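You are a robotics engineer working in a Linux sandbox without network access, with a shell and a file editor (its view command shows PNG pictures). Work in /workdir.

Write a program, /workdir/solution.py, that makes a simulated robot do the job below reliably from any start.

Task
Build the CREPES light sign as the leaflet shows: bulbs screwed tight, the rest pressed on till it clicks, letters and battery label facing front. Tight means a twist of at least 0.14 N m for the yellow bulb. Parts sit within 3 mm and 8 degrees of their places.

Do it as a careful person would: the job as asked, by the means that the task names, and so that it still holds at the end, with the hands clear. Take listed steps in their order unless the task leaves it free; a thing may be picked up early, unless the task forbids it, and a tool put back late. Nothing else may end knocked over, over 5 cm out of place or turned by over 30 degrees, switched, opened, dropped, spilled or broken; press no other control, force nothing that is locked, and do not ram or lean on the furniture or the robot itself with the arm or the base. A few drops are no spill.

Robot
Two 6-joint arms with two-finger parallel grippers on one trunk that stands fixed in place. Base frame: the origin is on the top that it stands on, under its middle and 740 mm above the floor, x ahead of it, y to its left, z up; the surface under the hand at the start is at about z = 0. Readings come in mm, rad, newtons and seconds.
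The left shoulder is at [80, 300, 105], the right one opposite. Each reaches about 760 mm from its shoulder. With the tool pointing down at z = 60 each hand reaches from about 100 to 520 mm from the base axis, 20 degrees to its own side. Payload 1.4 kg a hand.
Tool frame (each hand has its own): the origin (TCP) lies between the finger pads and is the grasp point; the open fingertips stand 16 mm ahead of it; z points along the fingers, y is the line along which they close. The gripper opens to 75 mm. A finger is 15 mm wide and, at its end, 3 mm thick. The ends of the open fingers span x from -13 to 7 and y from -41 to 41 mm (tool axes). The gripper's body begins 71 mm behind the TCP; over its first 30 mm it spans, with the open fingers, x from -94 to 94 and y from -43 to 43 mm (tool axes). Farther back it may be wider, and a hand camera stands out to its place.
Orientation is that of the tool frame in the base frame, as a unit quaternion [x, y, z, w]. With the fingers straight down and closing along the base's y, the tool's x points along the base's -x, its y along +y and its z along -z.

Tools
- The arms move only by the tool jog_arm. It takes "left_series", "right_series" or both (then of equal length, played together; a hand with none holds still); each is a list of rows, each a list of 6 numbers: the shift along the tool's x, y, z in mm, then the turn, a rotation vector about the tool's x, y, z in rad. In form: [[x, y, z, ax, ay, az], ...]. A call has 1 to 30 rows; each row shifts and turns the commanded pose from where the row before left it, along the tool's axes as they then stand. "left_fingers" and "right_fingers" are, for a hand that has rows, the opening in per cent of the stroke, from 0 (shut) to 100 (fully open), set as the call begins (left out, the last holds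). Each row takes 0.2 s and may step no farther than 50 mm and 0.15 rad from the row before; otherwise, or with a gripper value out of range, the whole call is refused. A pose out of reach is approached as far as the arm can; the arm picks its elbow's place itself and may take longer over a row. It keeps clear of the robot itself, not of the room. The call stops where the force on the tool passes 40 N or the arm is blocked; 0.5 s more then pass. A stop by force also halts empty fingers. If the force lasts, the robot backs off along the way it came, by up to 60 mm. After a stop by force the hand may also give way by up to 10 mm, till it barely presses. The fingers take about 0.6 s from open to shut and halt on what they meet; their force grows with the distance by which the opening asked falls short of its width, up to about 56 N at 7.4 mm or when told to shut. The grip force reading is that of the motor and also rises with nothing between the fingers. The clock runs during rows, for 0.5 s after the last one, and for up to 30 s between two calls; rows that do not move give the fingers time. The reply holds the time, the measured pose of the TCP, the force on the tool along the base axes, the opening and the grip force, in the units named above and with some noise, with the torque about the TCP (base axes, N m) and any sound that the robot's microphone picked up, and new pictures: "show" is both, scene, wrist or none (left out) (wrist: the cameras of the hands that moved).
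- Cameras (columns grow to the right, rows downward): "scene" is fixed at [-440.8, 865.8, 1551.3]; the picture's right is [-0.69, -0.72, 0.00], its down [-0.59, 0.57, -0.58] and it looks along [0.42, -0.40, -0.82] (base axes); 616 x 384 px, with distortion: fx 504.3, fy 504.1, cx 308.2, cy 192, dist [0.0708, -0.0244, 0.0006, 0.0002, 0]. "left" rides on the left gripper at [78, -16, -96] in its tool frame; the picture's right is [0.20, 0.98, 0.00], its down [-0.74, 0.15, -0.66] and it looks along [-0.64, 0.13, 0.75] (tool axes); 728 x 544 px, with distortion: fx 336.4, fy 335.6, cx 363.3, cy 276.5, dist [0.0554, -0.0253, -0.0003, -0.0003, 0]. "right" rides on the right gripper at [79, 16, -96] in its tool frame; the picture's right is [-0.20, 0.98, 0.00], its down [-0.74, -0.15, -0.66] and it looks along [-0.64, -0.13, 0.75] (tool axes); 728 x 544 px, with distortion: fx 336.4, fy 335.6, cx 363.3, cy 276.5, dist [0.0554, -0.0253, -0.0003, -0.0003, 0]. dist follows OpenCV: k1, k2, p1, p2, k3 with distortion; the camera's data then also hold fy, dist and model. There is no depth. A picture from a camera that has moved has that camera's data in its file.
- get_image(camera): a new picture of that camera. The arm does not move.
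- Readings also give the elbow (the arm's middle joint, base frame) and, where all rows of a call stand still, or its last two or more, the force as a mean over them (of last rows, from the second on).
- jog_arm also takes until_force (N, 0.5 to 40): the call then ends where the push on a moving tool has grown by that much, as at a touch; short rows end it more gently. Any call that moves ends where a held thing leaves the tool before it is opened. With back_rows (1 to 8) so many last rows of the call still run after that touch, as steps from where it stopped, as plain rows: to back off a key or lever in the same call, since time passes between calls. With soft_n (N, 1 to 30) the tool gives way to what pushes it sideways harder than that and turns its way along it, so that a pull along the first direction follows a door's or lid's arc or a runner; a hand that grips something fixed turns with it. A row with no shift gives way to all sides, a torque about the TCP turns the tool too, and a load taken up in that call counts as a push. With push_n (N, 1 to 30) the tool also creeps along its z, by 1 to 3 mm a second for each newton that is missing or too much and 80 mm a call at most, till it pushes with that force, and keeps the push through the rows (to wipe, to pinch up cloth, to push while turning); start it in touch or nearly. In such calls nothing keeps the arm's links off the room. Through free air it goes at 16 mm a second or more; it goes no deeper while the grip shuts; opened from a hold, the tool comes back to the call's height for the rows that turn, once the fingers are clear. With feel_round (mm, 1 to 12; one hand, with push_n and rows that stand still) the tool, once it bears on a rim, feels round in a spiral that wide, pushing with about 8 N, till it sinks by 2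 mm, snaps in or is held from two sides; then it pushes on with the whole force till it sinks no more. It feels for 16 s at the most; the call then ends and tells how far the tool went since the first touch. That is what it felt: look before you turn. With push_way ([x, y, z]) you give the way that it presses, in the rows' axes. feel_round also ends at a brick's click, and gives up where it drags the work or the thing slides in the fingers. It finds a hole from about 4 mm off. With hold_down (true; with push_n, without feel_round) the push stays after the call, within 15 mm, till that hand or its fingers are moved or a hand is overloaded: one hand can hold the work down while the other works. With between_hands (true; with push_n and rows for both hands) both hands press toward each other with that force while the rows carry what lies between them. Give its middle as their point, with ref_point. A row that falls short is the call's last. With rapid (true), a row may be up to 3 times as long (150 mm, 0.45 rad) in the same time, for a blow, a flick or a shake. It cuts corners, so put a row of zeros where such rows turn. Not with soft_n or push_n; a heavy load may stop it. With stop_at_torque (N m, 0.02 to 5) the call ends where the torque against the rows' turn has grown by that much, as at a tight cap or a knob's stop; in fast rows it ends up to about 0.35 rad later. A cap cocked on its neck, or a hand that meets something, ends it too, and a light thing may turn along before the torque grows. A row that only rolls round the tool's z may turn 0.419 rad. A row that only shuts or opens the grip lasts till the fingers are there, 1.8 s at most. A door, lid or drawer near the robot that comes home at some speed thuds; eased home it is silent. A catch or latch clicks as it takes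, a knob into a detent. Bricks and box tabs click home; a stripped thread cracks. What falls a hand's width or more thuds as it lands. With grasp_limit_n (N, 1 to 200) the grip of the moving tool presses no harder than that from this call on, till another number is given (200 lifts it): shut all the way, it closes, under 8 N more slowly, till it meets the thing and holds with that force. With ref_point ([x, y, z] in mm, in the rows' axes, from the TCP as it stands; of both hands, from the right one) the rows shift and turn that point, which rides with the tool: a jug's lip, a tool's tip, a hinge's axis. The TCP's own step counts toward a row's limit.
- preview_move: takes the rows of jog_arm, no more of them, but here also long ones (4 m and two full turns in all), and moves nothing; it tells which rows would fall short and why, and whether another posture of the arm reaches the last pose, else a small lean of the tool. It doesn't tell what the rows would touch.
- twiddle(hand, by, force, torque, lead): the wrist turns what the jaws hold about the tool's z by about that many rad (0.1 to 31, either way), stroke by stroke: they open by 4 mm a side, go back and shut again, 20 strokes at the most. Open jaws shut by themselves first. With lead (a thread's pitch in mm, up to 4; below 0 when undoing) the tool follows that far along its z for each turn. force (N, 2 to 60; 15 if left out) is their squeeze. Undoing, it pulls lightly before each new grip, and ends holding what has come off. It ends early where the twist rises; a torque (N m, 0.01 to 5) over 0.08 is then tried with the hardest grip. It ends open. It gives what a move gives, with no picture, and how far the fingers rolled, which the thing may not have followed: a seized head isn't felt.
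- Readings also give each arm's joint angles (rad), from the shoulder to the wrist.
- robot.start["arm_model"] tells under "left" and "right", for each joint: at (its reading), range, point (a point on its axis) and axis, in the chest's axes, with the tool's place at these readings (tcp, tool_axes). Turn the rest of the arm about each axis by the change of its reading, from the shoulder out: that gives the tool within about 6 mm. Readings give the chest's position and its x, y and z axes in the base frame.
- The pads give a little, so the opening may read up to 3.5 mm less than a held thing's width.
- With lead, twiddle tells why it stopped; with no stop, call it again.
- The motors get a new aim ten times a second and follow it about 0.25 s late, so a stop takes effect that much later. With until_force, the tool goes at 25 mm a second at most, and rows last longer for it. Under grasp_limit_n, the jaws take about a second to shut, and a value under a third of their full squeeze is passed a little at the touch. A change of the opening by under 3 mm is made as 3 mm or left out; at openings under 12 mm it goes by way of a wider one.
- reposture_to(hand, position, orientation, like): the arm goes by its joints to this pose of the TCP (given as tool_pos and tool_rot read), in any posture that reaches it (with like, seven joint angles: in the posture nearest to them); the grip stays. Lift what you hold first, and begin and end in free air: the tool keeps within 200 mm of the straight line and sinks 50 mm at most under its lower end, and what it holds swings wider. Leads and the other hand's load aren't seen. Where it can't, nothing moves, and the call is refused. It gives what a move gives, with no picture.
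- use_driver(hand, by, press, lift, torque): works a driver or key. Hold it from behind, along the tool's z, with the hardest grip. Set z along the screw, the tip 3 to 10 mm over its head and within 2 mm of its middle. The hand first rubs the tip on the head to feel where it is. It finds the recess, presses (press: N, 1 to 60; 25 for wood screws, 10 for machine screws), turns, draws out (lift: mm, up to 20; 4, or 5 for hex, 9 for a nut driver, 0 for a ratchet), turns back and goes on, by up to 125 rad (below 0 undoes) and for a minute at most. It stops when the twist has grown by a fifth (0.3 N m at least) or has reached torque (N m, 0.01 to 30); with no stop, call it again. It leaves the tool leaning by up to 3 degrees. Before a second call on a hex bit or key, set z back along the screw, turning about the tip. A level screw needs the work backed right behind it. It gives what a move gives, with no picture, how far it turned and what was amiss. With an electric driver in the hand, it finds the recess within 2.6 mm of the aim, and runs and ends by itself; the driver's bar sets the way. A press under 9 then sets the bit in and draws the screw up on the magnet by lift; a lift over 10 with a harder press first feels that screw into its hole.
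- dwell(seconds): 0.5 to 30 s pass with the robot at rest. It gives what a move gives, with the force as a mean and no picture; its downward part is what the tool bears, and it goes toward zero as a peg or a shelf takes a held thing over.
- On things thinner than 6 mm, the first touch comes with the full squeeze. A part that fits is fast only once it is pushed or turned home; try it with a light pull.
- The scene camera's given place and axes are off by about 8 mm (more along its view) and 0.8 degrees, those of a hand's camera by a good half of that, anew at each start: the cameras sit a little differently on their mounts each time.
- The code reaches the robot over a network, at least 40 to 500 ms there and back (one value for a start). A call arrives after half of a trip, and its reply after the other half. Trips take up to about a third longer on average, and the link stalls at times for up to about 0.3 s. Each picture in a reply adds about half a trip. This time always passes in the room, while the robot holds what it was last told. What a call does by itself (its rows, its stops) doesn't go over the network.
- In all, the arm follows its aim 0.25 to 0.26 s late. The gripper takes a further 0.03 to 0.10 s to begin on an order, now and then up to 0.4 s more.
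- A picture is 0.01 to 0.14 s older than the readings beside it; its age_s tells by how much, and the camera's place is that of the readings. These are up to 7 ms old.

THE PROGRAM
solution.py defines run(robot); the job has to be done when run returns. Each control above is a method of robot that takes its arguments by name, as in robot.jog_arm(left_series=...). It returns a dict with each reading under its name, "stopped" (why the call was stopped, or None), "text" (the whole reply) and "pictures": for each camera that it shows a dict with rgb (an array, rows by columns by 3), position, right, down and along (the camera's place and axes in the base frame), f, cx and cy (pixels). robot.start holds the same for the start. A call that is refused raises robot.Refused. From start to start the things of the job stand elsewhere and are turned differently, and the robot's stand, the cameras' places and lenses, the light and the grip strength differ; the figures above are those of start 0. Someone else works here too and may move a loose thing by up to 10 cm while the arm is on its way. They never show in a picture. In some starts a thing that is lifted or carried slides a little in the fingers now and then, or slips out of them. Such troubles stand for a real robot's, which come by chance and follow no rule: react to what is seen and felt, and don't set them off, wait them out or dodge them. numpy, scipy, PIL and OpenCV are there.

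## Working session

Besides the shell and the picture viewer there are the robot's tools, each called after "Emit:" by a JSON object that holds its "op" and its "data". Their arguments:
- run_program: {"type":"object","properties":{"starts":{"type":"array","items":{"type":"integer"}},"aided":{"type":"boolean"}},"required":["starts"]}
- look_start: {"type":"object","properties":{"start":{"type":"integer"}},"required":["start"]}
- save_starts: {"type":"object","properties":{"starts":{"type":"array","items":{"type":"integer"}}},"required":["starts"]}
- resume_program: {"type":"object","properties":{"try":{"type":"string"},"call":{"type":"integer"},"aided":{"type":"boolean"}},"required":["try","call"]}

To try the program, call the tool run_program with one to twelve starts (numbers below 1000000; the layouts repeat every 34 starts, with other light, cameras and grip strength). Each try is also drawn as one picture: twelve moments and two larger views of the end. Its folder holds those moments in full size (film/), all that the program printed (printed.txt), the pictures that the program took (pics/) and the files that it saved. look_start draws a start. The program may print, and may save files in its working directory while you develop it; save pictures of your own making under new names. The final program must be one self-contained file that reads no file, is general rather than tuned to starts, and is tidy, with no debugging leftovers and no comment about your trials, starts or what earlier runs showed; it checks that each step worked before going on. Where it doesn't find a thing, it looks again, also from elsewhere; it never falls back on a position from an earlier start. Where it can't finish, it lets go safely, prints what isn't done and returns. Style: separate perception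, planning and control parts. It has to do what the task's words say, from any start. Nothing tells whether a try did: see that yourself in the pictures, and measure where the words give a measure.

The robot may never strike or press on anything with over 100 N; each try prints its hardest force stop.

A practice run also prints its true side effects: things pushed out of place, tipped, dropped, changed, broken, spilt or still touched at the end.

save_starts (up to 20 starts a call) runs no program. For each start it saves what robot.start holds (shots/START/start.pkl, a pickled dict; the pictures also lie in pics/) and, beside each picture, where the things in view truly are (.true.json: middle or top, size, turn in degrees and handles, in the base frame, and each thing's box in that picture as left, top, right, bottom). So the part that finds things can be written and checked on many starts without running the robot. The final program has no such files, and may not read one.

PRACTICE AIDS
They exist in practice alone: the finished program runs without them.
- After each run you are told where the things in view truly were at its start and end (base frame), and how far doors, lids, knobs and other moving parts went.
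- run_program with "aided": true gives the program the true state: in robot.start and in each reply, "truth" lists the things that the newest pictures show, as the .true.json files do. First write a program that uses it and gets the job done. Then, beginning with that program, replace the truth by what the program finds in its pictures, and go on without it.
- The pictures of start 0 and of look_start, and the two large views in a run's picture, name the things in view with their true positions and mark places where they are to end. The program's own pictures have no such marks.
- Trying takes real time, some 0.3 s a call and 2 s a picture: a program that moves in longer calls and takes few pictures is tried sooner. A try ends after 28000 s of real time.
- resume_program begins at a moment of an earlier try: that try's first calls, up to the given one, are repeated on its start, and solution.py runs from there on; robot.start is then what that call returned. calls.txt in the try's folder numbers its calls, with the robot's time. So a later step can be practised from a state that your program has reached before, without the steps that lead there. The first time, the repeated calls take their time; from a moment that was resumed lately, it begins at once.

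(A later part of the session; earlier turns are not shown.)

Emit:
{"op": "run_program", "data": {"starts": [0,5,3,13,1,22], "aided": true}}

```text
start 0: the program ran to its end; ended at 336 s after 114 calls; force stops 0; side effects: none; picture: runs/012_start0/film.png
truly, at the start (base frame, mm): sign base middle [206.0, 38.0, 37.0], turned -84.0 degrees; yellow bulb middle [428.0, -90.0, 37.0], turned -88.0 degrees; yellow bulb middle [504.0, -87.0, 37.0], turned -88.0 degrees; yellow bulb middle [431.0, -166.0, 37.0], turned -88.0 degrees; yellow bulb middle [507.0, -163.0, 37.0], turned -88.0 degrees; dimmer knob middle [271.0, -280.0, 11.0], turned 136.0 degrees; battery pack middle [304.0, -379.0, 14.0], turned -81.0 degrees; letter c block middle [502.0, 217.0, 13.0], turned -159.0 degrees; letter r block middle [403.0, 273.0, 13.0], turned -168.0 degrees; letter e block middle [172.0, 409.0, 13.0], turned 118.0 degrees; letter p block middle [672.0, 334.0, 13.0], turned -146.0 degrees; letter e block middle [236.0, 532.0, 13.0], turned 40.0 degrees; letter s block middle [427.0, 468.0, 13.0], turned 88.0 degrees; bulb block middle [468.0, -126.0, 11.0], turned -88.0 degrees; sugar box middle [707.0, -420.0, 27.0], turned -95.0 degrees; leaflet middle [672.0, 29.0, 133.0], turned -88.0 degrees
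truly, at the end (base frame, mm): sign base middle [206.0, 38.0, 37.0], turned -84.0 degrees; yellow bulb middle [155.0, 142.0, 63.0], turned -22.0 degrees; yellow bulb middle [504.0, -87.0, 37.0], turned -88.0 degrees; yellow bulb middle [431.0, -166.0, 37.0], turned -88.0 degrees; yellow bulb middle [507.0, -163.0, 37.0], turned -88.0 degrees; dimmer knob middle [149.0, 208.0, 44.0], turned -128.0 degrees; battery pack middle [304.0, -379.0, 14.0], turned -81.0 degrees; letter c block middle [235.0, 197.0, 105.0], turned -84.0 degrees; letter r block middle [403.0, 273.0, 13.0], turned -168.0 degrees; letter e block middle [172.0, 409.0, 13.0], turned 118.0 degrees; letter p block middle [672.0, 334.0, 13.0], turned -146.0 degrees; letter e block middle [236.0, 532.0, 13.0], turned 40.0 degrees; letter s block middle [427.0, 468.0, 13.0], turned 88.0 degrees
114 336s real 938.93 cpu 29.73 1 prints, last: ['Not done: bulb 2, bulb 3, bulb 4, battery, letter 2 (R), letter 3 (E), letter 4 (P), letter 5 (E), letter 6 (S)']

start 5: the program ran to its end; ended at 379 s after 111 calls; force stops 0; side effects: none; picture: runs/012_start5/film.png
truly, at the start (base frame, mm): sign base middle [387.0, -21.0, 37.0], turned -88.0 degrees; yellow bulb middle [434.0, -277.0, 37.0], turned -91.0 degrees; yellow bulb middle [510.0, -279.0, 37.0], turned -91.0 degrees; yellow bulb middle [433.0, -353.0, 37.0], turned -91.0 degrees; yellow bulb middle [509.0, -355.0, 37.0], turned -91.0 degrees; dimmer knob middle [264.0, -197.0, 11.0], turned 10.0 degrees; battery pack middle [342.0, -417.0, 14.0], turned -12.0 degrees; letter c block middle [357.0, 432.0, 13.0], turned 77.0 degrees; letter r block middle [456.0, 394.0, 13.0], turned 172.0 degrees; letter e block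 middle [489.0, 272.0, 13.0], turned -174.0 degrees; letter p block middle [670.0, 409.0, 13.0], turned 31.0 degrees; letter e block middle [215.0, 93.0, 13.0], turned -91.0 degrees; letter s block middle [402.0, 268.0, 13.0], turned 40.0 degrees; bulb block middle [471.0, -316.0, 11.0], turned -91.0 degrees; leaflet middle [658.0, -27.0, 133.0], turned -89.0 degrees; lid middle [707.0, 520.0, 154.0], turned -96.0 degrees
truly, at the end (base frame, mm): sign base middle [387.0, -21.0, 37.0], turned -88.0 degrees; yellow bulb middle [345.0, 13.0, 63.0], turned -133.0 degrees; yellow bulb middle [343.0, 85.0, 63.0], turned -102.0 degrees; yellow bulb middle [433.0, -353.0, 37.0], turned -91.0 degrees; yellow bulb middle [509.0, -355.0, 37.0], turned -91.0 degrees; dimmer knob middle [264.0, -197.0, 11.0], turned 10.0 degrees; battery pack middle [342.0, -417.0, 14.0], turned -12.0 degrees; letter c block middle [357.0, 432.0, 13.0], turned 77.0 degrees; letter r block middle [456.0, 394.0, 13.0], turned 172.0 degrees; letter e block middle [489.0, 272.0, 13.0], turned -174.0 degrees; letter p block middle [670.0, 409.0, 13.0], turned 31.0 degrees; letter e block middle [215.0, 93.0, 13.0], turned -91.0 degrees; letter s block middle [402.0, 268.0, 13.0], turned 40.0 degrees; bulb block middle [471.0, -316.0, 11.0], turned -91.0 degrees
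111 379s real 968.96 cpu 31.96 1 prints, last: ['Not done: bulb 3, bulb 4, knob, battery, letter 1 (C), letter 2 (R), letter 3 (E), letter 4 (P), letter 5 (E), letter 6 (S)']

start 3: the program ran to its end; ended at 359 s after 124 calls; force stops 0; side effects: none; picture: runs/012_start3/film.png
truly, at the start (base frame, mm): sign base middle [370.0, -95.0, 37.0], turned -139.0 degrees; yellow bulb middle [429.0, -340.0, 37.0], turned -89.0 degrees; yellow bulb middle [505.0, -339.0, 37.0], turned -89.0 degrees; yellow bulb middle [430.0, -416.0, 37.0], turned -89.0 degrees; yellow bulb middle [506.0, -415.0, 37.0], turned -89.0 degrees; dimmer knob middle [504.0, -515.0, 11.0], turned -27.0 degrees; battery pack middle [685.0, -337.0, 14.0], turned -11.0 degrees; letter c block middle [590.0, 386.0, 13.0], turned 160.0 degrees; letter r block middle [399.0, 214.0, 13.0], turned 108.0 degrees; letter e block middle [514.0, 216.0, 13.0], turned -18.0 degrees; letter p block middle [587.0, 211.0, 13.0], turned -65.0 degrees; letter e block middle [271.0, 237.0, 13.0], turned -133.0 degrees; letter s block middle [493.0, 363.0, 13.0], turned -12.0 degrees; bulb block middle [468.0, -377.0, 11.0], turned -89.0 degrees; leaflet middle [711.0, -50.0, 133.0], turned -90.0 degrees; lid middle [757.0, 470.0, 154.0], turned -96.0 degrees
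truly, at the end (base frame, mm): sign base middle [370.0, -95.0, 37.0], turned -139.0 degrees; yellow bulb middle [429.0, -340.0, 37.0], turned -89.0 degrees; yellow bulb middle [505.0, -339.0, 37.0], turned -89.0 degrees; yellow bulb middle [430.0, -416.0, 37.0], turned -89.0 degrees; yellow bulb middle [506.0, -415.0, 37.0], turned -89.0 degrees; dimmer knob middle [475.0, 50.0, 44.0], turned 28.0 degrees; battery pack middle [685.0, -337.0, 14.0], turned -11.0 degrees; letter c block middle [516.0, -27.0, 105.0], turned -139.0 degrees; letter r block middle [470.0, -67.0, 106.0], turned -138.0 degrees; letter e block middle [514.0, 216.0, 13.0], turned -18.0 degrees; letter p block middle [587.0, 211.0, 13.0], turned -65.0 degrees; letter e block middle [260.0, 245.0, 13.0], turned -133.0 degrees; letter s block middle [493.0, 363.0, 13.0], turned -12.0 degrees; bulb block middle [468.0, -377.0, 11.0], turned -89.0 degrees
124 359s real 1038.11 cpu 46.75 5 prints, last: ['Not done: bulb 1, bulb 2, bulb 3, bulb 4, battery, letter 3 (E), letter 4 (P), letter 5 (E), letter 6 (S)']

start 13: the program ran to its end; ended at 387 s after 123 calls; force stops 0; side effects: none; picture: runs/012_start13/film.png
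truly, at the start (base frame, mm): sign base middle [412.0, 0.0, 37.0], turned -90.0 degrees; yellow bulb middle [406.0, -286.0, 37.0], turned -103.0 degrees; yellow bulb middle [480.0, -304.0, 37.0], turned -103.0 degrees; yellow bulb middle [389.0, -360.0, 37.0], turned -103.0 degrees; yellow bulb middle [463.0, -378.0, 37.0], turned -103.0 degrees; dimmer knob middle [433.0, -470.0, 11.0], turned -72.0 degrees; battery pack middle [561.0, -120.0, 14.0], turned -5.0 degrees; letter c block middle [548.0, 410.0, 13.0], turned -108.0 degrees; letter r block middle [476.0, 276.0, 13.0], turned -144.0 degrees; letter e block middle [206.0, 420.0, 13.0], turned -28.0 degrees; letter p block middle [295.0, 247.0, 13.0], turned 167.0 degrees; letter e block middle [258.0, 320.0, 13.0], turned -96.0 degrees; letter s block middle [257.0, 51.0, 13.0], turned -119.0 degrees; bulb block middle [434.0, -332.0, 11.0], turned -103.0 degrees; leaflet middle [717.0, 14.0, 133.0], turned -88.0 degrees; coffee jar middle [757.0, 520.0, 82.0], turned -96.0 degrees
truly, at the end (base frame, mm): sign base middle [412.0, 0.0, 37.0], turned -90.0 degrees; yellow bulb middle [406.0, -286.0, 37.0], turned -103.0 degrees; yellow bulb middle [480.0, -304.0, 37.0], turned -103.0 degrees; yellow bulb middle [389.0, -360.0, 37.0], turned -103.0 degrees; yellow bulb middle [463.0, -378.0, 37.0], turned -103.0 degrees; dimmer knob middle [372.0, 175.0, 44.0], turned 121.0 degrees; battery pack middle [372.0, -180.0, 68.0], turned -90.0 degrees; letter c block middle [457.0, 155.0, 105.0], turned -90.0 degrees; letter r block middle [476.0, 276.0, 13.0], turned -144.0 degrees; letter e block middle [206.0, 420.0, 13.0], turned -28.0 degrees; letter p block middle [295.0, 247.0, 13.0], turned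 167.0 degrees; letter e block middle [258.0, 320.0, 13.0], turned -96.0 degrees; letter s block middle [257.0, 51.0, 13.0], turned -119.0 degrees; bulb block middle [434.0, -332.0, 11.0], turned -103.0 degrees
123 387s real 1065.55 cpu 44.91 1 prints, last: ['Not done: bulb 1, bulb 2, bulb 3, bulb 4, letter 2 (R), letter 3 (E), letter 4 (P), letter 5 (E), letter 6 (S)']

start 1: the program ran to its end; ended at 456 s after 113 calls; force stops 0; side effects: none; picture: runs/012_start1/film.png
truly, at the start (base frame, mm): sign base middle [473.0, -41.0, 37.0], turned -84.0 degrees; yellow bulb middle [463.0, -310.0, 37.0], turned -86.0 degrees; yellow bulb middle [539.0, -304.0, 37.0], turned -86.0 degrees; yellow bulb middle [469.0, -386.0, 37.0], turned -86.0 degrees; yellow bulb middle [545.0, -380.0, 37.0], turned -86.0 degrees; dimmer knob middle [627.0, -308.0, 11.0], turned 133.0 degrees; battery pack middle [312.0, -462.0, 14.0], turned -2.0 degrees; letter c block middle [174.0, 379.0, 13.0], turned 117.0 degrees; letter r block middle [313.0, 222.0, 13.0], turned 44.0 degrees; letter e block middle [443.0, 463.0, 13.0], turned -141.0 degrees; letter p block middle [573.0, 266.0, 13.0], turned -5.0 degrees; letter e block middle [691.0, 345.0, 13.0], turned -27.0 degrees; letter s block middle [260.0, 21.0, 13.0], turned -41.0 degrees; bulb block middle [504.0, -345.0, 11.0], turned -86.0 degrees; lid middle [757.0, 520.0, 154.0], turned -96.0 degrees; coffee jar middle [757.0, 520.0, 82.0], turned -96.0 degrees
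truly, at the end (base frame, mm): sign base middle [473.0, -41.0, 37.0], turned -84.0 degrees; yellow bulb middle [539.0, -304.0, 37.0], turned -86.0 degrees; yellow bulb middle [545.0, -380.0, 37.0], turned -86.0 degrees; dimmer knob middle [627.0, -308.0, 11.0], turned 133.0 degrees; battery pack middle [312.0, -462.0, 14.0], turned -2.0 degrees; letter c block middle [174.0, 379.0, 13.0], turned 117.0 degrees; letter r block middle [508.0, 57.0, 106.0], turned -84.0 degrees; letter e block middle [281.0, 419.0, 44.0], turned -169.0 degrees; letter p block middle [573.0, 266.0, 13.0], turned -5.0 degrees; letter e block middle [691.0, 345.0, 13.0], turned -27.0 degrees; letter s block middle [260.0, 21.0, 13.0], turned -41.0 degrees; bulb block middle [504.0, -345.0, 11.0], turned -86.0 degrees
113 455s real 1166.78 cpu 66.25 1 prints, last: ['Not done: bulb 1, bulb 2, bulb 3, bulb 4, knob, battery, letter 1 (C), letter 3 (E), letter 4 (P), letter 5 (E), letter 6 (S)']

start 22: the program ran to its end; ended at 524 s after 154 calls; force stops 2, the hardest at 61 N; side effects: none; picture: runs/012_start22/film.png
truly, at the start (base frame, mm): sign base middle [362.0, 50.0, 37.0], turned -90.0 degrees; yellow bulb middle [351.0, -245.0, 37.0], turned -75.0 degrees; yellow bulb middle [425.0, -225.0, 37.0], turned -75.0 degrees; yellow bulb middle [371.0, -318.0, 37.0], turned -75.0 degrees; yellow bulb middle [444.0, -299.0, 37.0], turned -75.0 degrees; dimmer knob middle [639.0, -301.0, 11.0], turned -46.0 degrees; battery pack middle [189.0, 38.0, 14.0], turned 151.0 degrees; letter c block middle [473.0, 398.0, 13.0], turned -142.0 degrees; letter r block middle [680.0, 303.0, 13.0], turned 128.0 degrees; letter e block middle [240.0, 532.0,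 13.0], turned 59.0 degrees; letter p block middle [566.0, 307.0, 13.0], turned 1.0 degrees; letter e block middle [261.0, 388.0, 13.0], turned 72.0 degrees; letter s block middle [490.0, 6.0, 13.0], turned -68.0 degrees; bulb block middle [398.0, -272.0, 11.0], turned -75.0 degrees; sugar box middle [707.0, -470.0, 27.0], turned -95.0 degrees; leaflet middle [672.0, 6.0, 133.0], turned -92.0 degrees
truly, at the end (base frame, mm): sign base middle [379.0, 90.0, 37.0], turned -85.0 degrees; yellow bulb middle [329.0, 194.0, 63.0], turned -11.0 degrees; yellow bulb middle [445.0, -226.0, 37.0], turned -82.0 degrees; yellow bulb middle [381.0, -312.0, 37.0], turned -82.0 degrees; yellow bulb middle [456.0, -301.0, 37.0], turned -82.0 degrees; dimmer knob middle [639.0, -301.0, 11.0], turned -46.0 degrees; battery pack middle [144.0, -140.0, 14.0], turned 128.0 degrees; letter c block middle [472.0, 401.0, 13.0], turned -145.0 degrees; letter r block middle [680.0, 303.0, 13.0], turned 128.0 degrees; letter e block middle [240.0, 532.0, 13.0], turned 59.0 degrees; letter p block middle [510.0, 320.0, 13.0], turned 70.0 degrees; letter e block middle [261.0, 388.0, 13.0], turned 72.0 degrees; letter s block middle [531.0, 239.0, 13.0], turned -53.0 degrees; bulb block middle [414.0, -269.0, 11.0], turned -82.0 degrees; sugar box middle [707.0, -470.0, 27.0], turned -95.0 degrees; leaflet middle [672.0, 6.0, 133.0], turned -92.0 degrees
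154 524s real 1310.13 cpu 59.15 10 prints, last: ['CAP']
```

```bash
cd /workdir; cat /tmp/dry1.txt | cut -c1-260; grep -vE "^[0-9]+ [0-9]+s (  base|look|things $)" runs/012_start22/notes.txt | cut -c1-210 | sed -n '1,75p'
```

```text
0 FAIL ['letter 4 (P)'] 1075s 347c 96p cpu39  bu:r15*. bu:r7* bu:r7...... bu:r7* kn:rl15 ba:rr0 C:ll7 R:ll7 E:ll7 P: E:ll14 S:lrr6 0
1 OK 1118s 382c 93p cpu43  bu:r24...... bu:r7*.. bu:r7...... bu:r7...... kn:r32 ba:rrrrr7 C:ll21 R:lll42 E:llr42 P:~P20llr32 E:~E35lr32 S:lr24 joint2 0
2 FAIL ['knob', 'letter 4 (P)'] 1051s 365c 97p cpu69  bu:l32...... bu:l56l0...... bu:r56l0...... bu:r40...... kn: ba:lrl15 C:lll7 R:lll7 E:lll7 P:~P40~P40~P40~P40~P40~P40~P40~P40~P40~P40~P40~P40~P40~P40~P40~P40 E:~E54~E29~E20lll14 S:lll21 joint2 16 letter 4 (P
3 FAIL ['battery'] 1055s 350c 93p cpu50  bu:r7*.. bu:r0...... bu:r0...... bu:r7...... kn:r15 ba: C:llr35 R:lrr21 E:lr13 P:lr6 E:lr6 S:lr6 joint2 0
4 OK 1052s 364c 93p cpu39  bu:r0...... bu:r0...... bu:r0...... bu:r0...... kn:r32 ba:rrr0 C:ll35 R:llr21 E:rllr21 P:lllr13 E:lr15 S:lr15 2 letter 3 (E): no free way for the right arm letter 4 (P): no free way for the left arm
5 OK 1180s 406c 102p cpu48  bu:r15...... bu:r7...... bu:r0...... bu:r7...... kn:l7 ba:rrrrr0 C:lrl14 R:lll21 E:ll28 P:~P35~P20llr13 E:llr13 S:llr13 0
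6 OK 1015s 355c 89p cpu37  bu:r7*. bu:r0...... bu:r0...... bu:r0...... kn:r0 ba:rr32 C:llr7 R:lr7 E:llr14 P:~P20lr14 E:lrr21 S:lr35 joint2 0
7 FAIL ['bulb 4', 'letter 4 (P)'] 2321s 642c 288p cpu104  bu:r24...... bu:r15...... bu:r15...... bu: kn:l24 ba:rrrrl0 C:lrr35 R:lrr21 E:lr13 P: E:lrr6 S:rlr0 joint2 truth lacks bulb 17 bulb 4: no bulb was found letter 6 (S): no free way for the right arm
8 FAIL ['letter 5 (E)'] 1158s 383c 107p cpu46  bu:r24...... bu:r7...... bu:r24...... bu:r24...... kn:rl0 ba:rr0 C:lrl7 R:~R20ll14 E:lll21 P:lll21 E: S:llr6 0
9 FAIL ['battery', 'letter 2 (R)'] 1360s 421c 116p cpu61  bu:r32...... bu:r15...... bu:r15...... bu:r7...... kn:rl0 ba:~b20~b20~b20~b20~b20~b20~b20~b20~b20~b20~b20~b20~b20~b20 C:lrl21 R: E:ll13 P:lll6 E:ll6 S:ll7 joint2 0
10 OK 1001s 356c 92p cpu30  bu:r0...... bu:r0...... bu:r0...... bu:r7...... kn:r0r0 ba:rr7 C:lll7 R:ll7 E:ll14 P:lll14 E:ll28l28l28 S:lr24 3 knob: no free way for the right arm letter 5 (E): no free way for the left arm
11 FAIL ['letter 4 (P)'] 1299s 417c 121p cpu52  bu:r40...... bu:r24...... bu:r7...... bu:r7...... kn:rl0 ba:rrlr7 C:~C35~C20lrl21 R:ll14 E:ll14 P: E:llr28 S:lr13 joint2 0
12 OK 1093s 388c 99p cpu44  bu:r32...... bu:r15...... bu:r7...... bu:r7...... kn:r0 ba:rl0 C:lr7 R:~R25lllllrr7 E:lll13 P:ll6 E:lll6 S:lll6 joint2 4 letter 2 (R): no free way for the left arm
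13 OK 1187s 413c 111p cpu48  bu:r24...... bu:r7...... bu:r0...... bu:r0...... kn:rl0 ba:~b20rrrrrrlr0 C:ll14 R:ll14 E:lll21 P:llr21 E:llr21 S:rr13 joint2 0
14 OK 1097s 376c 95p cpu41  bu:r24...... bu:r15...... bu:r7r7r7...... bu:r15...... kn:~k25rl0 ba:rr7 C:lll21 R:~R20~R20rrl14 E:ll14 P:ll21 E:rr21 S:llr21 2 bulb 3: no free way for the right arm
15 FAIL ['letter 1 (C)'] 1053s 359c 92p cpu51  bu:r7...... bu:r7...... bu:r15...... bu:r31...... kn:r0 ba:rrll0 C:~C40~C20~C20 R:ll35 E:ll13 P:~P45ll6 E:lll6 S:lll0 0
16 OK 1041s 355c 85p cpu35  bu:r40...... bu:r24...... bu:r7*.. bu:r7...... kn:l0 ba:rr7 C:lrl24 R:rrl32 E:rl32 P:lrr42 E:lr28 S:lr21 joint2 0
17 OK 1069s 362c 91p cpu34  bu:r7...... bu:r0...... bu:r0...... bu:r0...... kn:r40 ba:rrllr0 C:lr21 R:llr13 E:lr6 P:lr6 E:lr6 S:lr6 0
18 OK 1064s 368c 89p cpu42  bu:r15*.. bu:r7...... bu:r7...... bu:r7...... kn:r15 ba:rrr7 C:lrr21 R:lr13 E:lr6 P:ll21 E:llr6 S:llr0 1 letter 6 (S): no free way for the left arm
19 OK 1068s 364c 92p cpu39  bu:r7*. bu:r7*. bu:r0* bu:r0* kn:rl7 ba:lllr0 C:ll7 R:lll7 E:ll7 P:ll7 E:lll14 S:ll21 0
20 OK 1027s 360c 93p cpu42  bu:r7...... bu:r0...... bu:r0...... bu:r0r0r7...... kn:r0 ba:rrr24 C:lll7 R:lll7 E:ll7 P:~P20lll14 E:ll21 S:lll35 2 bulb 1: no free way for the right arm
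21 OK 1146s 386c 95p cpu48  bu:r24...... bu:r15...... bu:r7...... bu:r7...... kn:r32 ba:rrrrr15 C:ll35 R:lrl21 E:lr13 P:lrl13 E:~E29~E20lrl6 S:lr7 joint2 0
22 FAIL ['letter 2 (R)', 'letter 6 (S)'] 1397s 418c 138p cpu45  bu:r24...... bu:r7...... bu:r0...... bu:r0...... kn:~k29rl0 ba:ll15 C:ll7 R: E:ll7 P:~P20ll21 E:lr21 S: 0
23 OK 1090s 375c 95p cpu37  bu:r7...... bu:r0...... bu:r7...... bu:r7...... kn:r0 ba:~b35rrrrr24 C:ll15 R:~R20llr7 E:lr21 P:lr14 E:lr21 S:lrr28 joint2 0
24 FAIL ['letter 2 (R)'] 1311s 433c 114p cpu44  bu:r56l0...... bu:r40...... bu:r32...... bu:r15...... kn:rl0 ba:rrr15 C:lrl15 R:~R20~R20~R20~R20~R20~R20~R20~R20~R20~R25~R20~R20~R20~R20 E:ll21 P:ll35 E:ll35 S:llr42 joint2 1 battery: no free way for the right ar
25 OK 1038s 363c 93p cpu33  bu:r7...... bu:r7...... bu:r0...... bu:r7...... kn:r0 ba:rlll0 C:llr6 R:llr0 E:ll13 P:lll6 E:ll6 S:lr28 0
26 FAIL ['letter 2 (R)'] 1028s 343c 89p cpu41  bu:r15...... bu:r7...... bu:r0...... bu:r0...... kn:r0r0 ba:lrl15 C:lrl15 R: E:lll7 P:ll7 E:ll14 S:~S29ll21 1 knob: no free way for the right arm
27 OK 1128s 387c 95p cpu41  bu:r32...... bu:r15...... bu:r7...... bu:r0r0r7...... kn:rl0 ba:rrrr7 C:lrl15 R:ll14 E:ll14 P:llr35 E:~E20llr28 S:lr13 joint2 2 bulb 4: no free way for the right arm
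28 OK 1180s 398c 99p cpu40  bu:l24...... bu:r40...... bu:r24...... bu:r7...... kn:~k20~k29~k20l7 ba:rr7 C:lrl15 R:lrl15 E:lrl14 P:lll28 E:lrl14 S:~S20lr35 joint2 0
29 OK 1131s 391c 101p cpu38  bu:r15...... bu:r7...... bu:r7...... bu:r7...... kn:r24 ba:rrrrrr0 C:ll7 R:lll21 E:ll21 P:rrr21 E:llr13 S:llr13 0
0 0s /workdir/runs/012_start22
21 88s things bul(355,-249)1.7 S(496,0)1.3 C(483,396)1.2 P(576,304)0.9 E(272,385)0.8 bul(430,-232)0.8 bul(450,-309)0.7 bat(194,34)0.6 bul(376,-330)0.5 kno(648,-316)0.4 R(688,293)0.2
21 88s PLAN bulb 1 [ 356. -249.   37.] r/24>[332. 153.  42.]u cpu 0.5
22 110s   sight bulb 0.72 116 [-1.6 -1.9 -2.3 -0.1  0.1 -0.1]
24 115s   took 37.70 [-0.6 -0.  -0.4 -0.2 -0.1 -0.1] F [0.6, 0.3, 0.9]
25 120s   held  [-0.9 -0.2  1.7  0.4 -0.2 -0.2] gap 37.70 0.85/111
25 120s   seat [-8.4 -2.2 48.5 -0.8 -0.3 -0. ] 0.80/369 moved [ 0.4 -0.2 -0.3] TRUE [318.0, 149.0, 123.0] yaw -16.0 tilt 1
27 123s   held  [-0.3 -0.1  1.2  0.5 -0.3 -0.2] gap 37.70 0.75/108
27 123s   seat [-2.3 -1.2 10.7 -0.1  0.1  0. ] 0.72/314 moved [-0.5 -0.2  0.5] TRUE [321.0, 155.0, 85.0] yaw -16.0 tilt 1
28 125s   held  [-1.  -0.3  1.6  0.3 -0.3 -0.1] gap 37.70 0.81/111
28 125s   seat [ 1.6 -0.6 14.5  0.2 -0.2  0. ] 0.72/312 moved [-1.  -0.8 -0.2] TRUE [322.0, 158.0, 89.0] yaw -16.0 tilt 0
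29 127s   held  [-1.  -0.2  1.7  0.4 -0.3 -0.2] gap 37.70 0.81/108
29 127s   seat [-1.4  0.2  9.   0.   0.5 -0. ] 0.73/317 moved [-0.9 -1.1  0.6] TRUE [320.0, 156.0, 84.0] yaw -16.0 tilt 1
30 129s   held  [-0.9 -0.3  1.6  0.3 -0.3 -0.1] gap 37.70 0.81/108
30 129s   seat [ 0.8  1.6 14.   0.4 -0.4  0. ] 0.72/307 moved [-0.5  0.1 -0. ] TRUE [320.0, 158.0, 89.0] yaw -16.0 tilt 0
31 131s   held  [-0.1 -0.   1.   0.5 -0.2 -0.2] gap 37.70 0.76/108
31 131s   seat [-1.2 -0.3  9.4 -0.3  0.3  0. ] 0.71/308 moved [-0.5 -0.5  0.1] TRUE [321.0, 157.0, 84.0] yaw -16.0 tilt 1
32 133s   sink [ 0.  -1.  -0.4 -0.2  0.  -0.1] [1.0, 2.7, 1.8]
36 145s   seat  0.76/295 moved [ 1.1 -0.8 -0.1] 
36 145s   bulb left 10.93 0.92/66 TRUE [322.0, 158.0, 74.0] yaw -16.0 tilt 0
41 158s   turn 12.00 46 225 deg False tq [0.0, 0.1, 0.04] F [2.7, -1.6, 0.0] gf 12.7
46 173s   turn 12.00 46 225 deg False tq [-0.05, -0.02, 0.04] F [1.1, -1.3, 1.6] gf 11.7
51 188s   turn 12.00 46 225 deg False tq [-0.01, 0.02, 0.04] F [0.4, -0.4, 2.4] gf 11.4
56 204s   turn 12.00 46 225 deg False tq [0.05, 0.15, 0.08] F [0.2, -1.1, 4.3] gf 10.3
60 217s   REPLY stopped in row 10 (left hand): the torque grew by the amount asked; the commanded pose is now the measured one
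61 218s   turn 12.00 46 185 deg True tq [-0.09, 0.04, -0.2] F [-0.8, 2.3, -0.4] gf 14.4
64 223s   REPLY stopped in row 4 (left hand): the torque grew by the amount asked; the commanded pose is now the measured one
65 224s   turn 28.00 46 5 deg True tq [0.02, 0.05, -0.1] F [-0.3, 1.6, 0.0] gf 23.8
66 225s   seat  0.88/601 moved [ 0.2 -0.5  0.6] 
66 225s   bulb left 0.59 0.96/69 TRUE [322.0, 158.0, 63.0] yaw -16.0 tilt 0
66 225s DONE bulb 1
66 225s PLAN letter 4 (P) [576. 305.  13.] cpu 0.4
67 231s   sight P 0.81 204 [ 2.7  0.9  4.4  0.3 -0.5  0.4]
69 238s   dragged left [-76.6 -92.4   0. ] 20.00
71 241s things P(525,215)0.7
71 241s PLAN letter 4 (P) [525. 216.  13.] l/100>[162. 109.  16.]l r/70>[120. 120.   0.]u r/28>[415.  11.  62.]u cpu 1.9
72 247s   sight P 0.73 172 [-0.1 -0.8  0.1  0.1 -0.1  0.1]
75 252s   took 49.40 [ 0.5  0.  -1.1 -0.   0.   0. ] F [1.0, 0.3, 1.6]
76 258s   held  [ 2.   0.1  0.2  0.3 -0.1  1.1] gap 49.40 0.70/171
79 262s   put
79 262s PLAN letter 4 (P) [119. 119.  13.] r/65>[ 160. -120.    0.]u l/28>[415.  12.  62.]u cpu 1.5
81 272s   sight P 0.79 184 [-3.9  6.1 -2.3  0.5  1.3  0.2]
84 277s   took 45.00 [-0.5  0.  -0.9 -0.   0.1 -0. ] F [-1.5, 1.6, -0.4]
85 282s   held  [-1.8 -0.3 -0.4 -0.4 -0.1 -0.1] gap 45.00 0.19/41 0.28/68 0.28/66 0.29/60 0.24/46 0.28/68 0.24/48
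86 284s   REPLY the right forearm leant on something, up to 19 N
87 286s   REPLY the right forearm leant on something, up to 18 N
88 287s   put
88 287s PLAN letter 4 (P) [ 159. -121.   44.] l/28>[415.  12.  62.]u cpu 0.5
90 298s   sight P 0.16 34 [  2.  -12.4  -0.1   0.1   0.   -9. ]
90 298s PRINT letter 4 (P): the P is not where it was
91 304s things
93 312s things P(167,-134)0.3
93 312s PLAN letter 4 (P) [ 168. -134.   13.] l/55>[120. -60.   0.]u r/28>[415.  12.  62.]u cpu 1.5
95 322s   sight P 0.01 2 [ 9.7  0.5  4.1  0.  -0.2  0. ]
95 322s PRINT letter 4 (P): the P is not where it was
98 332s things
99 336s things
101 344s things
102 348s things
104 358s things
105 361s things P(150,-174)0.3
105 361s PLAN letter 4 (P) [ 150. -175.   13.] l/55>[120. -60.   0.]u r/28>[415.  12.  62.]u cpu 1.3
107 371s   REPLY the left forearm leant on something, up to 13 N | stopped in row 14 (right hand): the arm was blocked; the commanded pose is now the measured one
107 371s PRINT letter 4 (P): a move was cut short: stopped in row 14 (right hand): the arm was blocked; the commanded pose is now the measured one
107 371s PLAN letter 4 (P) [ 150. -175.   13.] l/80>[ 200. -223.   16.]l r/60>[220. -80.   0.]u r/28>[415.  12.  62.]u cpu 1.8
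107 371s PRINT letter 4 (P): no free way for the left arm
107 371s PLAN letter 4 (P) [ 150. -175.   13.] l/90>[ 202. -109.   16.]l l/70>[540. 280.   0.]u l/28>[415.  12.  62.]u cpu 1.4
107 371s PRINT letter 4 (P): no free way for the left arm
107 371s PLAN letter 4 (P) [ 150. -175.   13.] r/120>[ 251. -302.   16.]l r/55>[200. 180.   0.]u r/28>[415.  12.  62.]u cpu 1.8
109 384s   sight P 0.58 97 [ -4.7   1.3   5.5  -0.9 -13.9   1.5]
112 390s   took 49.10 [-0.2  0.  -0.7 -0.  -0.2 -0. ] F [-1.5, -0.8, -0.6]
113 392s   held SLID [ 4.1 -0.1  1.6 -0.  26.9 -1.4] gap 49.10 0.29/54 0.32/57 0.78/149 0.32/57 0.78/149 0.32/57 0.32/57
116 400s   put
116 400s PLAN letter 4 (P) [ 241. -256.   13.] r/55>[240. 120.   0.]u r/28>[415.  12.  62.]u cpu 0.5
117 407s   sight P 0.79 196 [-4.7  2.4 -2.1  0.3 -0.2  0.2]
```

```bash
cd /workdir; wc -l src/*.py dev/*.py; ls runs; cat /tmp/dry1.txt | tail -60
```

```text
    13 src/00_head.py
   157 src/10_geometry.py
   192 src/20_solids.py
   117 src/30_parts.py
   230 src/40_vision.py
    74 src/42_search.py
   110 src/45_calibration.py
   157 src/55_grips.py
   111 src/60_space.py
   118 src/65_transfers.py
    62 src/66_strokes.py
    54 src/67_views.py
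   185 src/70_rig.py
   268 src/75_eyes.py
   120 src/78_room.py
   197 src/80_moves.py
   186 src/81_scout.py
    97 src/82_fitting.py
    75 src/85_screwing.py
   167 src/90_job.py
    14 dev/b1.py
    15 dev/b2.py
    29 dev/ba0.py
     8 dev/build.py
    10 dev/c1.py
    23 dev/c2.py
    93 dev/dry.py
     6 dev/ed.py
    34 dev/ex.py
     7 dev/g1.py
    21 dev/g2.py
    26 dev/k1.py
    26 dev/k2.py
     9 dev/k3.py
    23 dev/k4.py
    17 dev/k5.py
    37 dev/kin.py
    15 dev/lay.py
    14 dev/mont.py
    61 dev/p1.py
    17 dev/q.py
    13 dev/rec.py
    21 dev/rp.py
    34 dev/s1.py
    14 dev/s2.py
    11 dev/s3.py
    12 dev/s4.py
     5 dev/sh.py
    33 dev/shape.py
  2726 dev/sol.py
    23 dev/t1.py
    21 dev/t2.py
    33 dev/t3.py
    38 dev/t4.py
    22 dev/t5.py
    40 dev/t6.py
    32 dev/t7.py
    12 dev/trace.py
    50 dev/u.py
    10 dev/v1.py
    70 dev/w.py
   106 dev/x1.py
   174 dev/x2.py
    14 dev/x3.py
  6709 total
003_start0
004_start13
005_start13
006_start10
006_start32
007_start0
007_start29
008_start0
008_start1
008_start10
008_start13
008_start19
008_start2
008_start22
008_start28
008_start3
008_start5
009_start0
009_start1
009_start13
009_start22
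009_start3
009_start5
010_start0
011_start22
012_start0
012_start1
012_start13
012_start22
012_start3
012_start5
0 FAIL ['letter 4 (P)'] 1075s 347c 96p cpu39  bu:r15*. bu:r7* bu:r7...... bu:r7* kn:rl15 ba:rr0 C:ll7 R:ll7 E:ll7 P: E:ll14 S:lrr6 0
1 OK 1118s 382c 93p cpu43  bu:r24...... bu:r7*.. bu:r7...... bu:r7...... kn:r32 ba:rrrrr7 C:ll21 R:lll42 E:llr42 P:~P20llr32 E:~E35lr32 S:lr24 joint2 0
2 FAIL ['knob', 'letter 4 (P)'] 1051s 365c 97p cpu69  bu:l32...... bu:l56l0...... bu:r56l0...... bu:r40...... kn: ba:lrl15 C:lll7 R:lll7 E:lll7 P:~P40~P40~P40~P40~P40~P40~P40~P40~P40~P40~P40~P40~P40~P40~P40~P40 E:~E54~E29~E20lll14 S:lll21 joint2 16 letter 4 (P): no free way for the right arm
3 FAIL ['battery'] 1055s 350c 93p cpu50  bu:r7*.. bu:r0...... bu:r0...... bu:r7...... kn:r15 ba: C:llr35 R:lrr21 E:lr13 P:lr6 E:lr6 S:lr6 joint2 0
4 OK 1052s 364c 93p cpu39  bu:r0...... bu:r0...... bu:r0...... bu:r0...... kn:r32 ba:rrr0 C:ll35 R:llr21 E:rllr21 P:lllr13 E:lr15 S:lr15 2 letter 3 (E): no free way for the right arm letter 4 (P): no free way for the left arm
5 OK 1180s 406c 102p cpu48  bu:r15...... bu:r7...... bu:r0...... bu:r7...... kn:l7 ba:rrrrr0 C:lrl14 R:lll21 E:ll28 P:~P35~P20llr13 E:llr13 S:llr13 0
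6 OK 1015s 355c 89p cpu37  bu:r7*. bu:r0...... bu:r0...... bu:r0...... kn:r0 ba:rr32 C:llr7 R:lr7 E:llr14 P:~P20lr14 E:lrr21 S:lr35 joint2 0
7 FAIL ['bulb 4', 'letter 4 (P)'] 2321s 642c 288p cpu104  bu:r24...... bu:r15...... bu:r15...... bu: kn:l24 ba:rrrrl0 C:lrr35 R:lrr21 E:lr13 P: E:lrr6 S:rlr0 joint2 truth lacks bulb 17 bulb 4: no bulb was found letter 6 (S): no free way for the right arm
8 FAIL ['letter 5 (E)'] 1158s 383c 107p cpu46  bu:r24...... bu:r7...... bu:r24...... bu:r24...... kn:rl0 ba:rr0 C:lrl7 R:~R20ll14 E:lll21 P:lll21 E: S:llr6 0
9 FAIL ['battery', 'letter 2 (R)'] 1360s 421c 116p cpu61  bu:r32...... bu:r15...... bu:r15...... bu:r7...... kn:rl0 ba:~b20~b20~b20~b20~b20~b20~b20~b20~b20~b20~b20~b20~b20~b20 C:lrl21 R: E:ll13 P:lll6 E:ll6 S:ll7 joint2 0
10 OK 1001s 356c 92p cpu30  bu:r0...... bu:r0...... bu:r0...... bu:r7...... kn:r0r0 ba:rr7 C:lll7 R:ll7 E:ll14 P:lll14 E:ll28l28l28 S:lr24 3 knob: no free way for the right arm letter 5 (E): no free way for the left arm
11 FAIL ['letter 4 (P)'] 1299s 417c 121p cpu52  bu:r40...... bu:r24...... bu:r7...... bu:r7...... kn:rl0 ba:rrlr7 C:~C35~C20lrl21 R:ll14 E:ll14 P: E:llr28 S:lr13 joint2 0
12 OK 1093s 388c 99p cpu44  bu:r32...... bu:r15...... bu:r7...... bu:r7...... kn:r0 ba:rl0 C:lr7 R:~R25lllllrr7 E:lll13 P:ll6 E:lll6 S:lll6 joint2 4 letter 2 (R): no free way for the left arm
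13 OK 1187s 413c 111p cpu48  bu:r24...... bu:r7...... bu:r0...... bu:r0...... kn:rl0 ba:~b20rrrrrrlr0 C:ll14 R:ll14 E:lll21 P:llr21 E:llr21 S:rr13 joint2 0
14 OK 1097s 376c 95p cpu41  bu:r24...... bu:r15...... bu:r7r7r7...... bu:r15...... kn:~k25rl0 ba:rr7 C:lll21 R:~R20~R20rrl14 E:ll14 P:ll21 E:rr21 S:llr21 2 bulb 3: no free way for the right arm
15 FAIL ['letter 1 (C)'] 1053s 359c 92p cpu51  bu:r7...... bu:r7...... bu:r15...... bu:r31...... kn:r0 ba:rrll0 C:~C40~C20~C20 R:ll35 E:ll13 P:~P45ll6 E:lll6 S:lll0 0
16 OK 1041s 355c 85p cpu35  bu:r40...... bu:r24...... bu:r7*.. bu:r7...... kn:l0 ba:rr7 C:lrl24 R:rrl32 E:rl32 P:lrr42 E:lr28 S:lr21 joint2 0
17 OK 1069s 362c 91p cpu34  bu:r7...... bu:r0...... bu:r0...... bu:r0...... kn:r40 ba:rrllr0 C:lr21 R:llr13 E:lr6 P:lr6 E:lr6 S:lr6 0
18 OK 1064s 368c 89p cpu42  bu:r15*.. bu:r7...... bu:r7...... bu:r7...... kn:r15 ba:rrr7 C:lrr21 R:lr13 E:lr6 P:ll21 E:llr6 S:llr0 1 letter 6 (S): no free way for the left arm
19 OK 1068s 364c 92p cpu39  bu:r7*. bu:r7*. bu:r0* bu:r0* kn:rl7 ba:lllr0 C:ll7 R:lll7 E:ll7 P:ll7 E:lll14 S:ll21 0
20 OK 1027s 360c 93p cpu42  bu:r7...... bu:r0...... bu:r0...... bu:r0r0r7...... kn:r0 ba:rrr24 C:lll7 R:lll7 E:ll7 P:~P20lll14 E:ll21 S:lll35 2 bulb 1: no free way for the right arm
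21 OK 1146s 386c 95p cpu48  bu:r24...... bu:r15...... bu:r7...... bu:r7...... kn:r32 ba:rrrrr15 C:ll35 R:lrl21 E:lr13 P:lrl13 E:~E29~E20lrl6 S:lr7 joint2 0
22 FAIL ['letter 2 (R)', 'letter 6 (S)'] 1397s 418c 138p cpu45  bu:r24...... bu:r7...... bu:r0...... bu:r0...... kn:~k29rl0 ba:ll15 C:ll7 R: E:ll7 P:~P20ll21 E:lr21 S: 0
23 OK 1090s 375c 95p cpu37  bu:r7...... bu:r0...... bu:r7...... bu:r7...... kn:r0 ba:~b35rrrrr24 C:ll15 R:~R20llr7 E:lr21 P:lr14 E:lr21 S:lrr28 joint2 0
24 FAIL ['letter 2 (R)'] 1311s 433c 114p cpu44  bu:r56l0...... bu:r40...... bu:r32...... bu:r15...... kn:rl0 ba:rrr15 C:lrl15 R:~R20~R20~R20~R20~R20~R20~R20~R20~R20~R25~R20~R20~R20~R20 E:ll21 P:ll35 E:ll35 S:llr42 joint2 1 battery: no free way for the right arm
25 OK 1038s 363c 93p cpu33  bu:r7...... bu:r7...... bu:r0...... bu:r7...... kn:r0 ba:rlll0 C:llr6 R:llr0 E:ll13 P:lll6 E:ll6 S:lr28 0
26 FAIL ['letter 2 (R)'] 1028s 343c 89p cpu41  bu:r15...... bu:r7...... bu:r0...... bu:r0...... kn:r0r0 ba:lrl15 C:lrl15 R: E:lll7 P:ll7 E:ll14 S:~S29ll21 1 knob: no free way for the right arm
27 OK 1128s 387c 95p cpu41  bu:r32...... bu:r15...... bu:r7...... bu:r0r0r7...... kn:rl0 ba:rrrr7 C:lrl15 R:ll14 E:ll14 P:llr35 E:~E20llr28 S:lr13 joint2 2 bulb 4: no free way for the right arm
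28 OK 1180s 398c 99p cpu40  bu:l24...... bu:r40...... bu:r24...... bu:r7...... kn:~k20~k29~k20l7 ba:rr7 C:lrl15 R:lrl15 E:lrl14 P:lll28 E:lrl14 S:~S20lr35 joint2 0
29 OK 1131s 391c 101p cpu38  bu:r15...... bu:r7...... bu:r7...... bu:r7...... kn:r24 ba:rrrrrr0 C:ll7 R:lll21 E:ll21 P:rrr21 E:llr13 S:llr13 0
30 OK 1081s 372c 91p cpu35  bu:r24...... bu:r15...... bu:r7...... bu:r0...... kn:l7 ba:~b20rrr7 C:ll7 R:rrl14 E:ll21 P:lll21 E:llr13 S:lr13 1 letter 5 (E): no free way for the left arm
```

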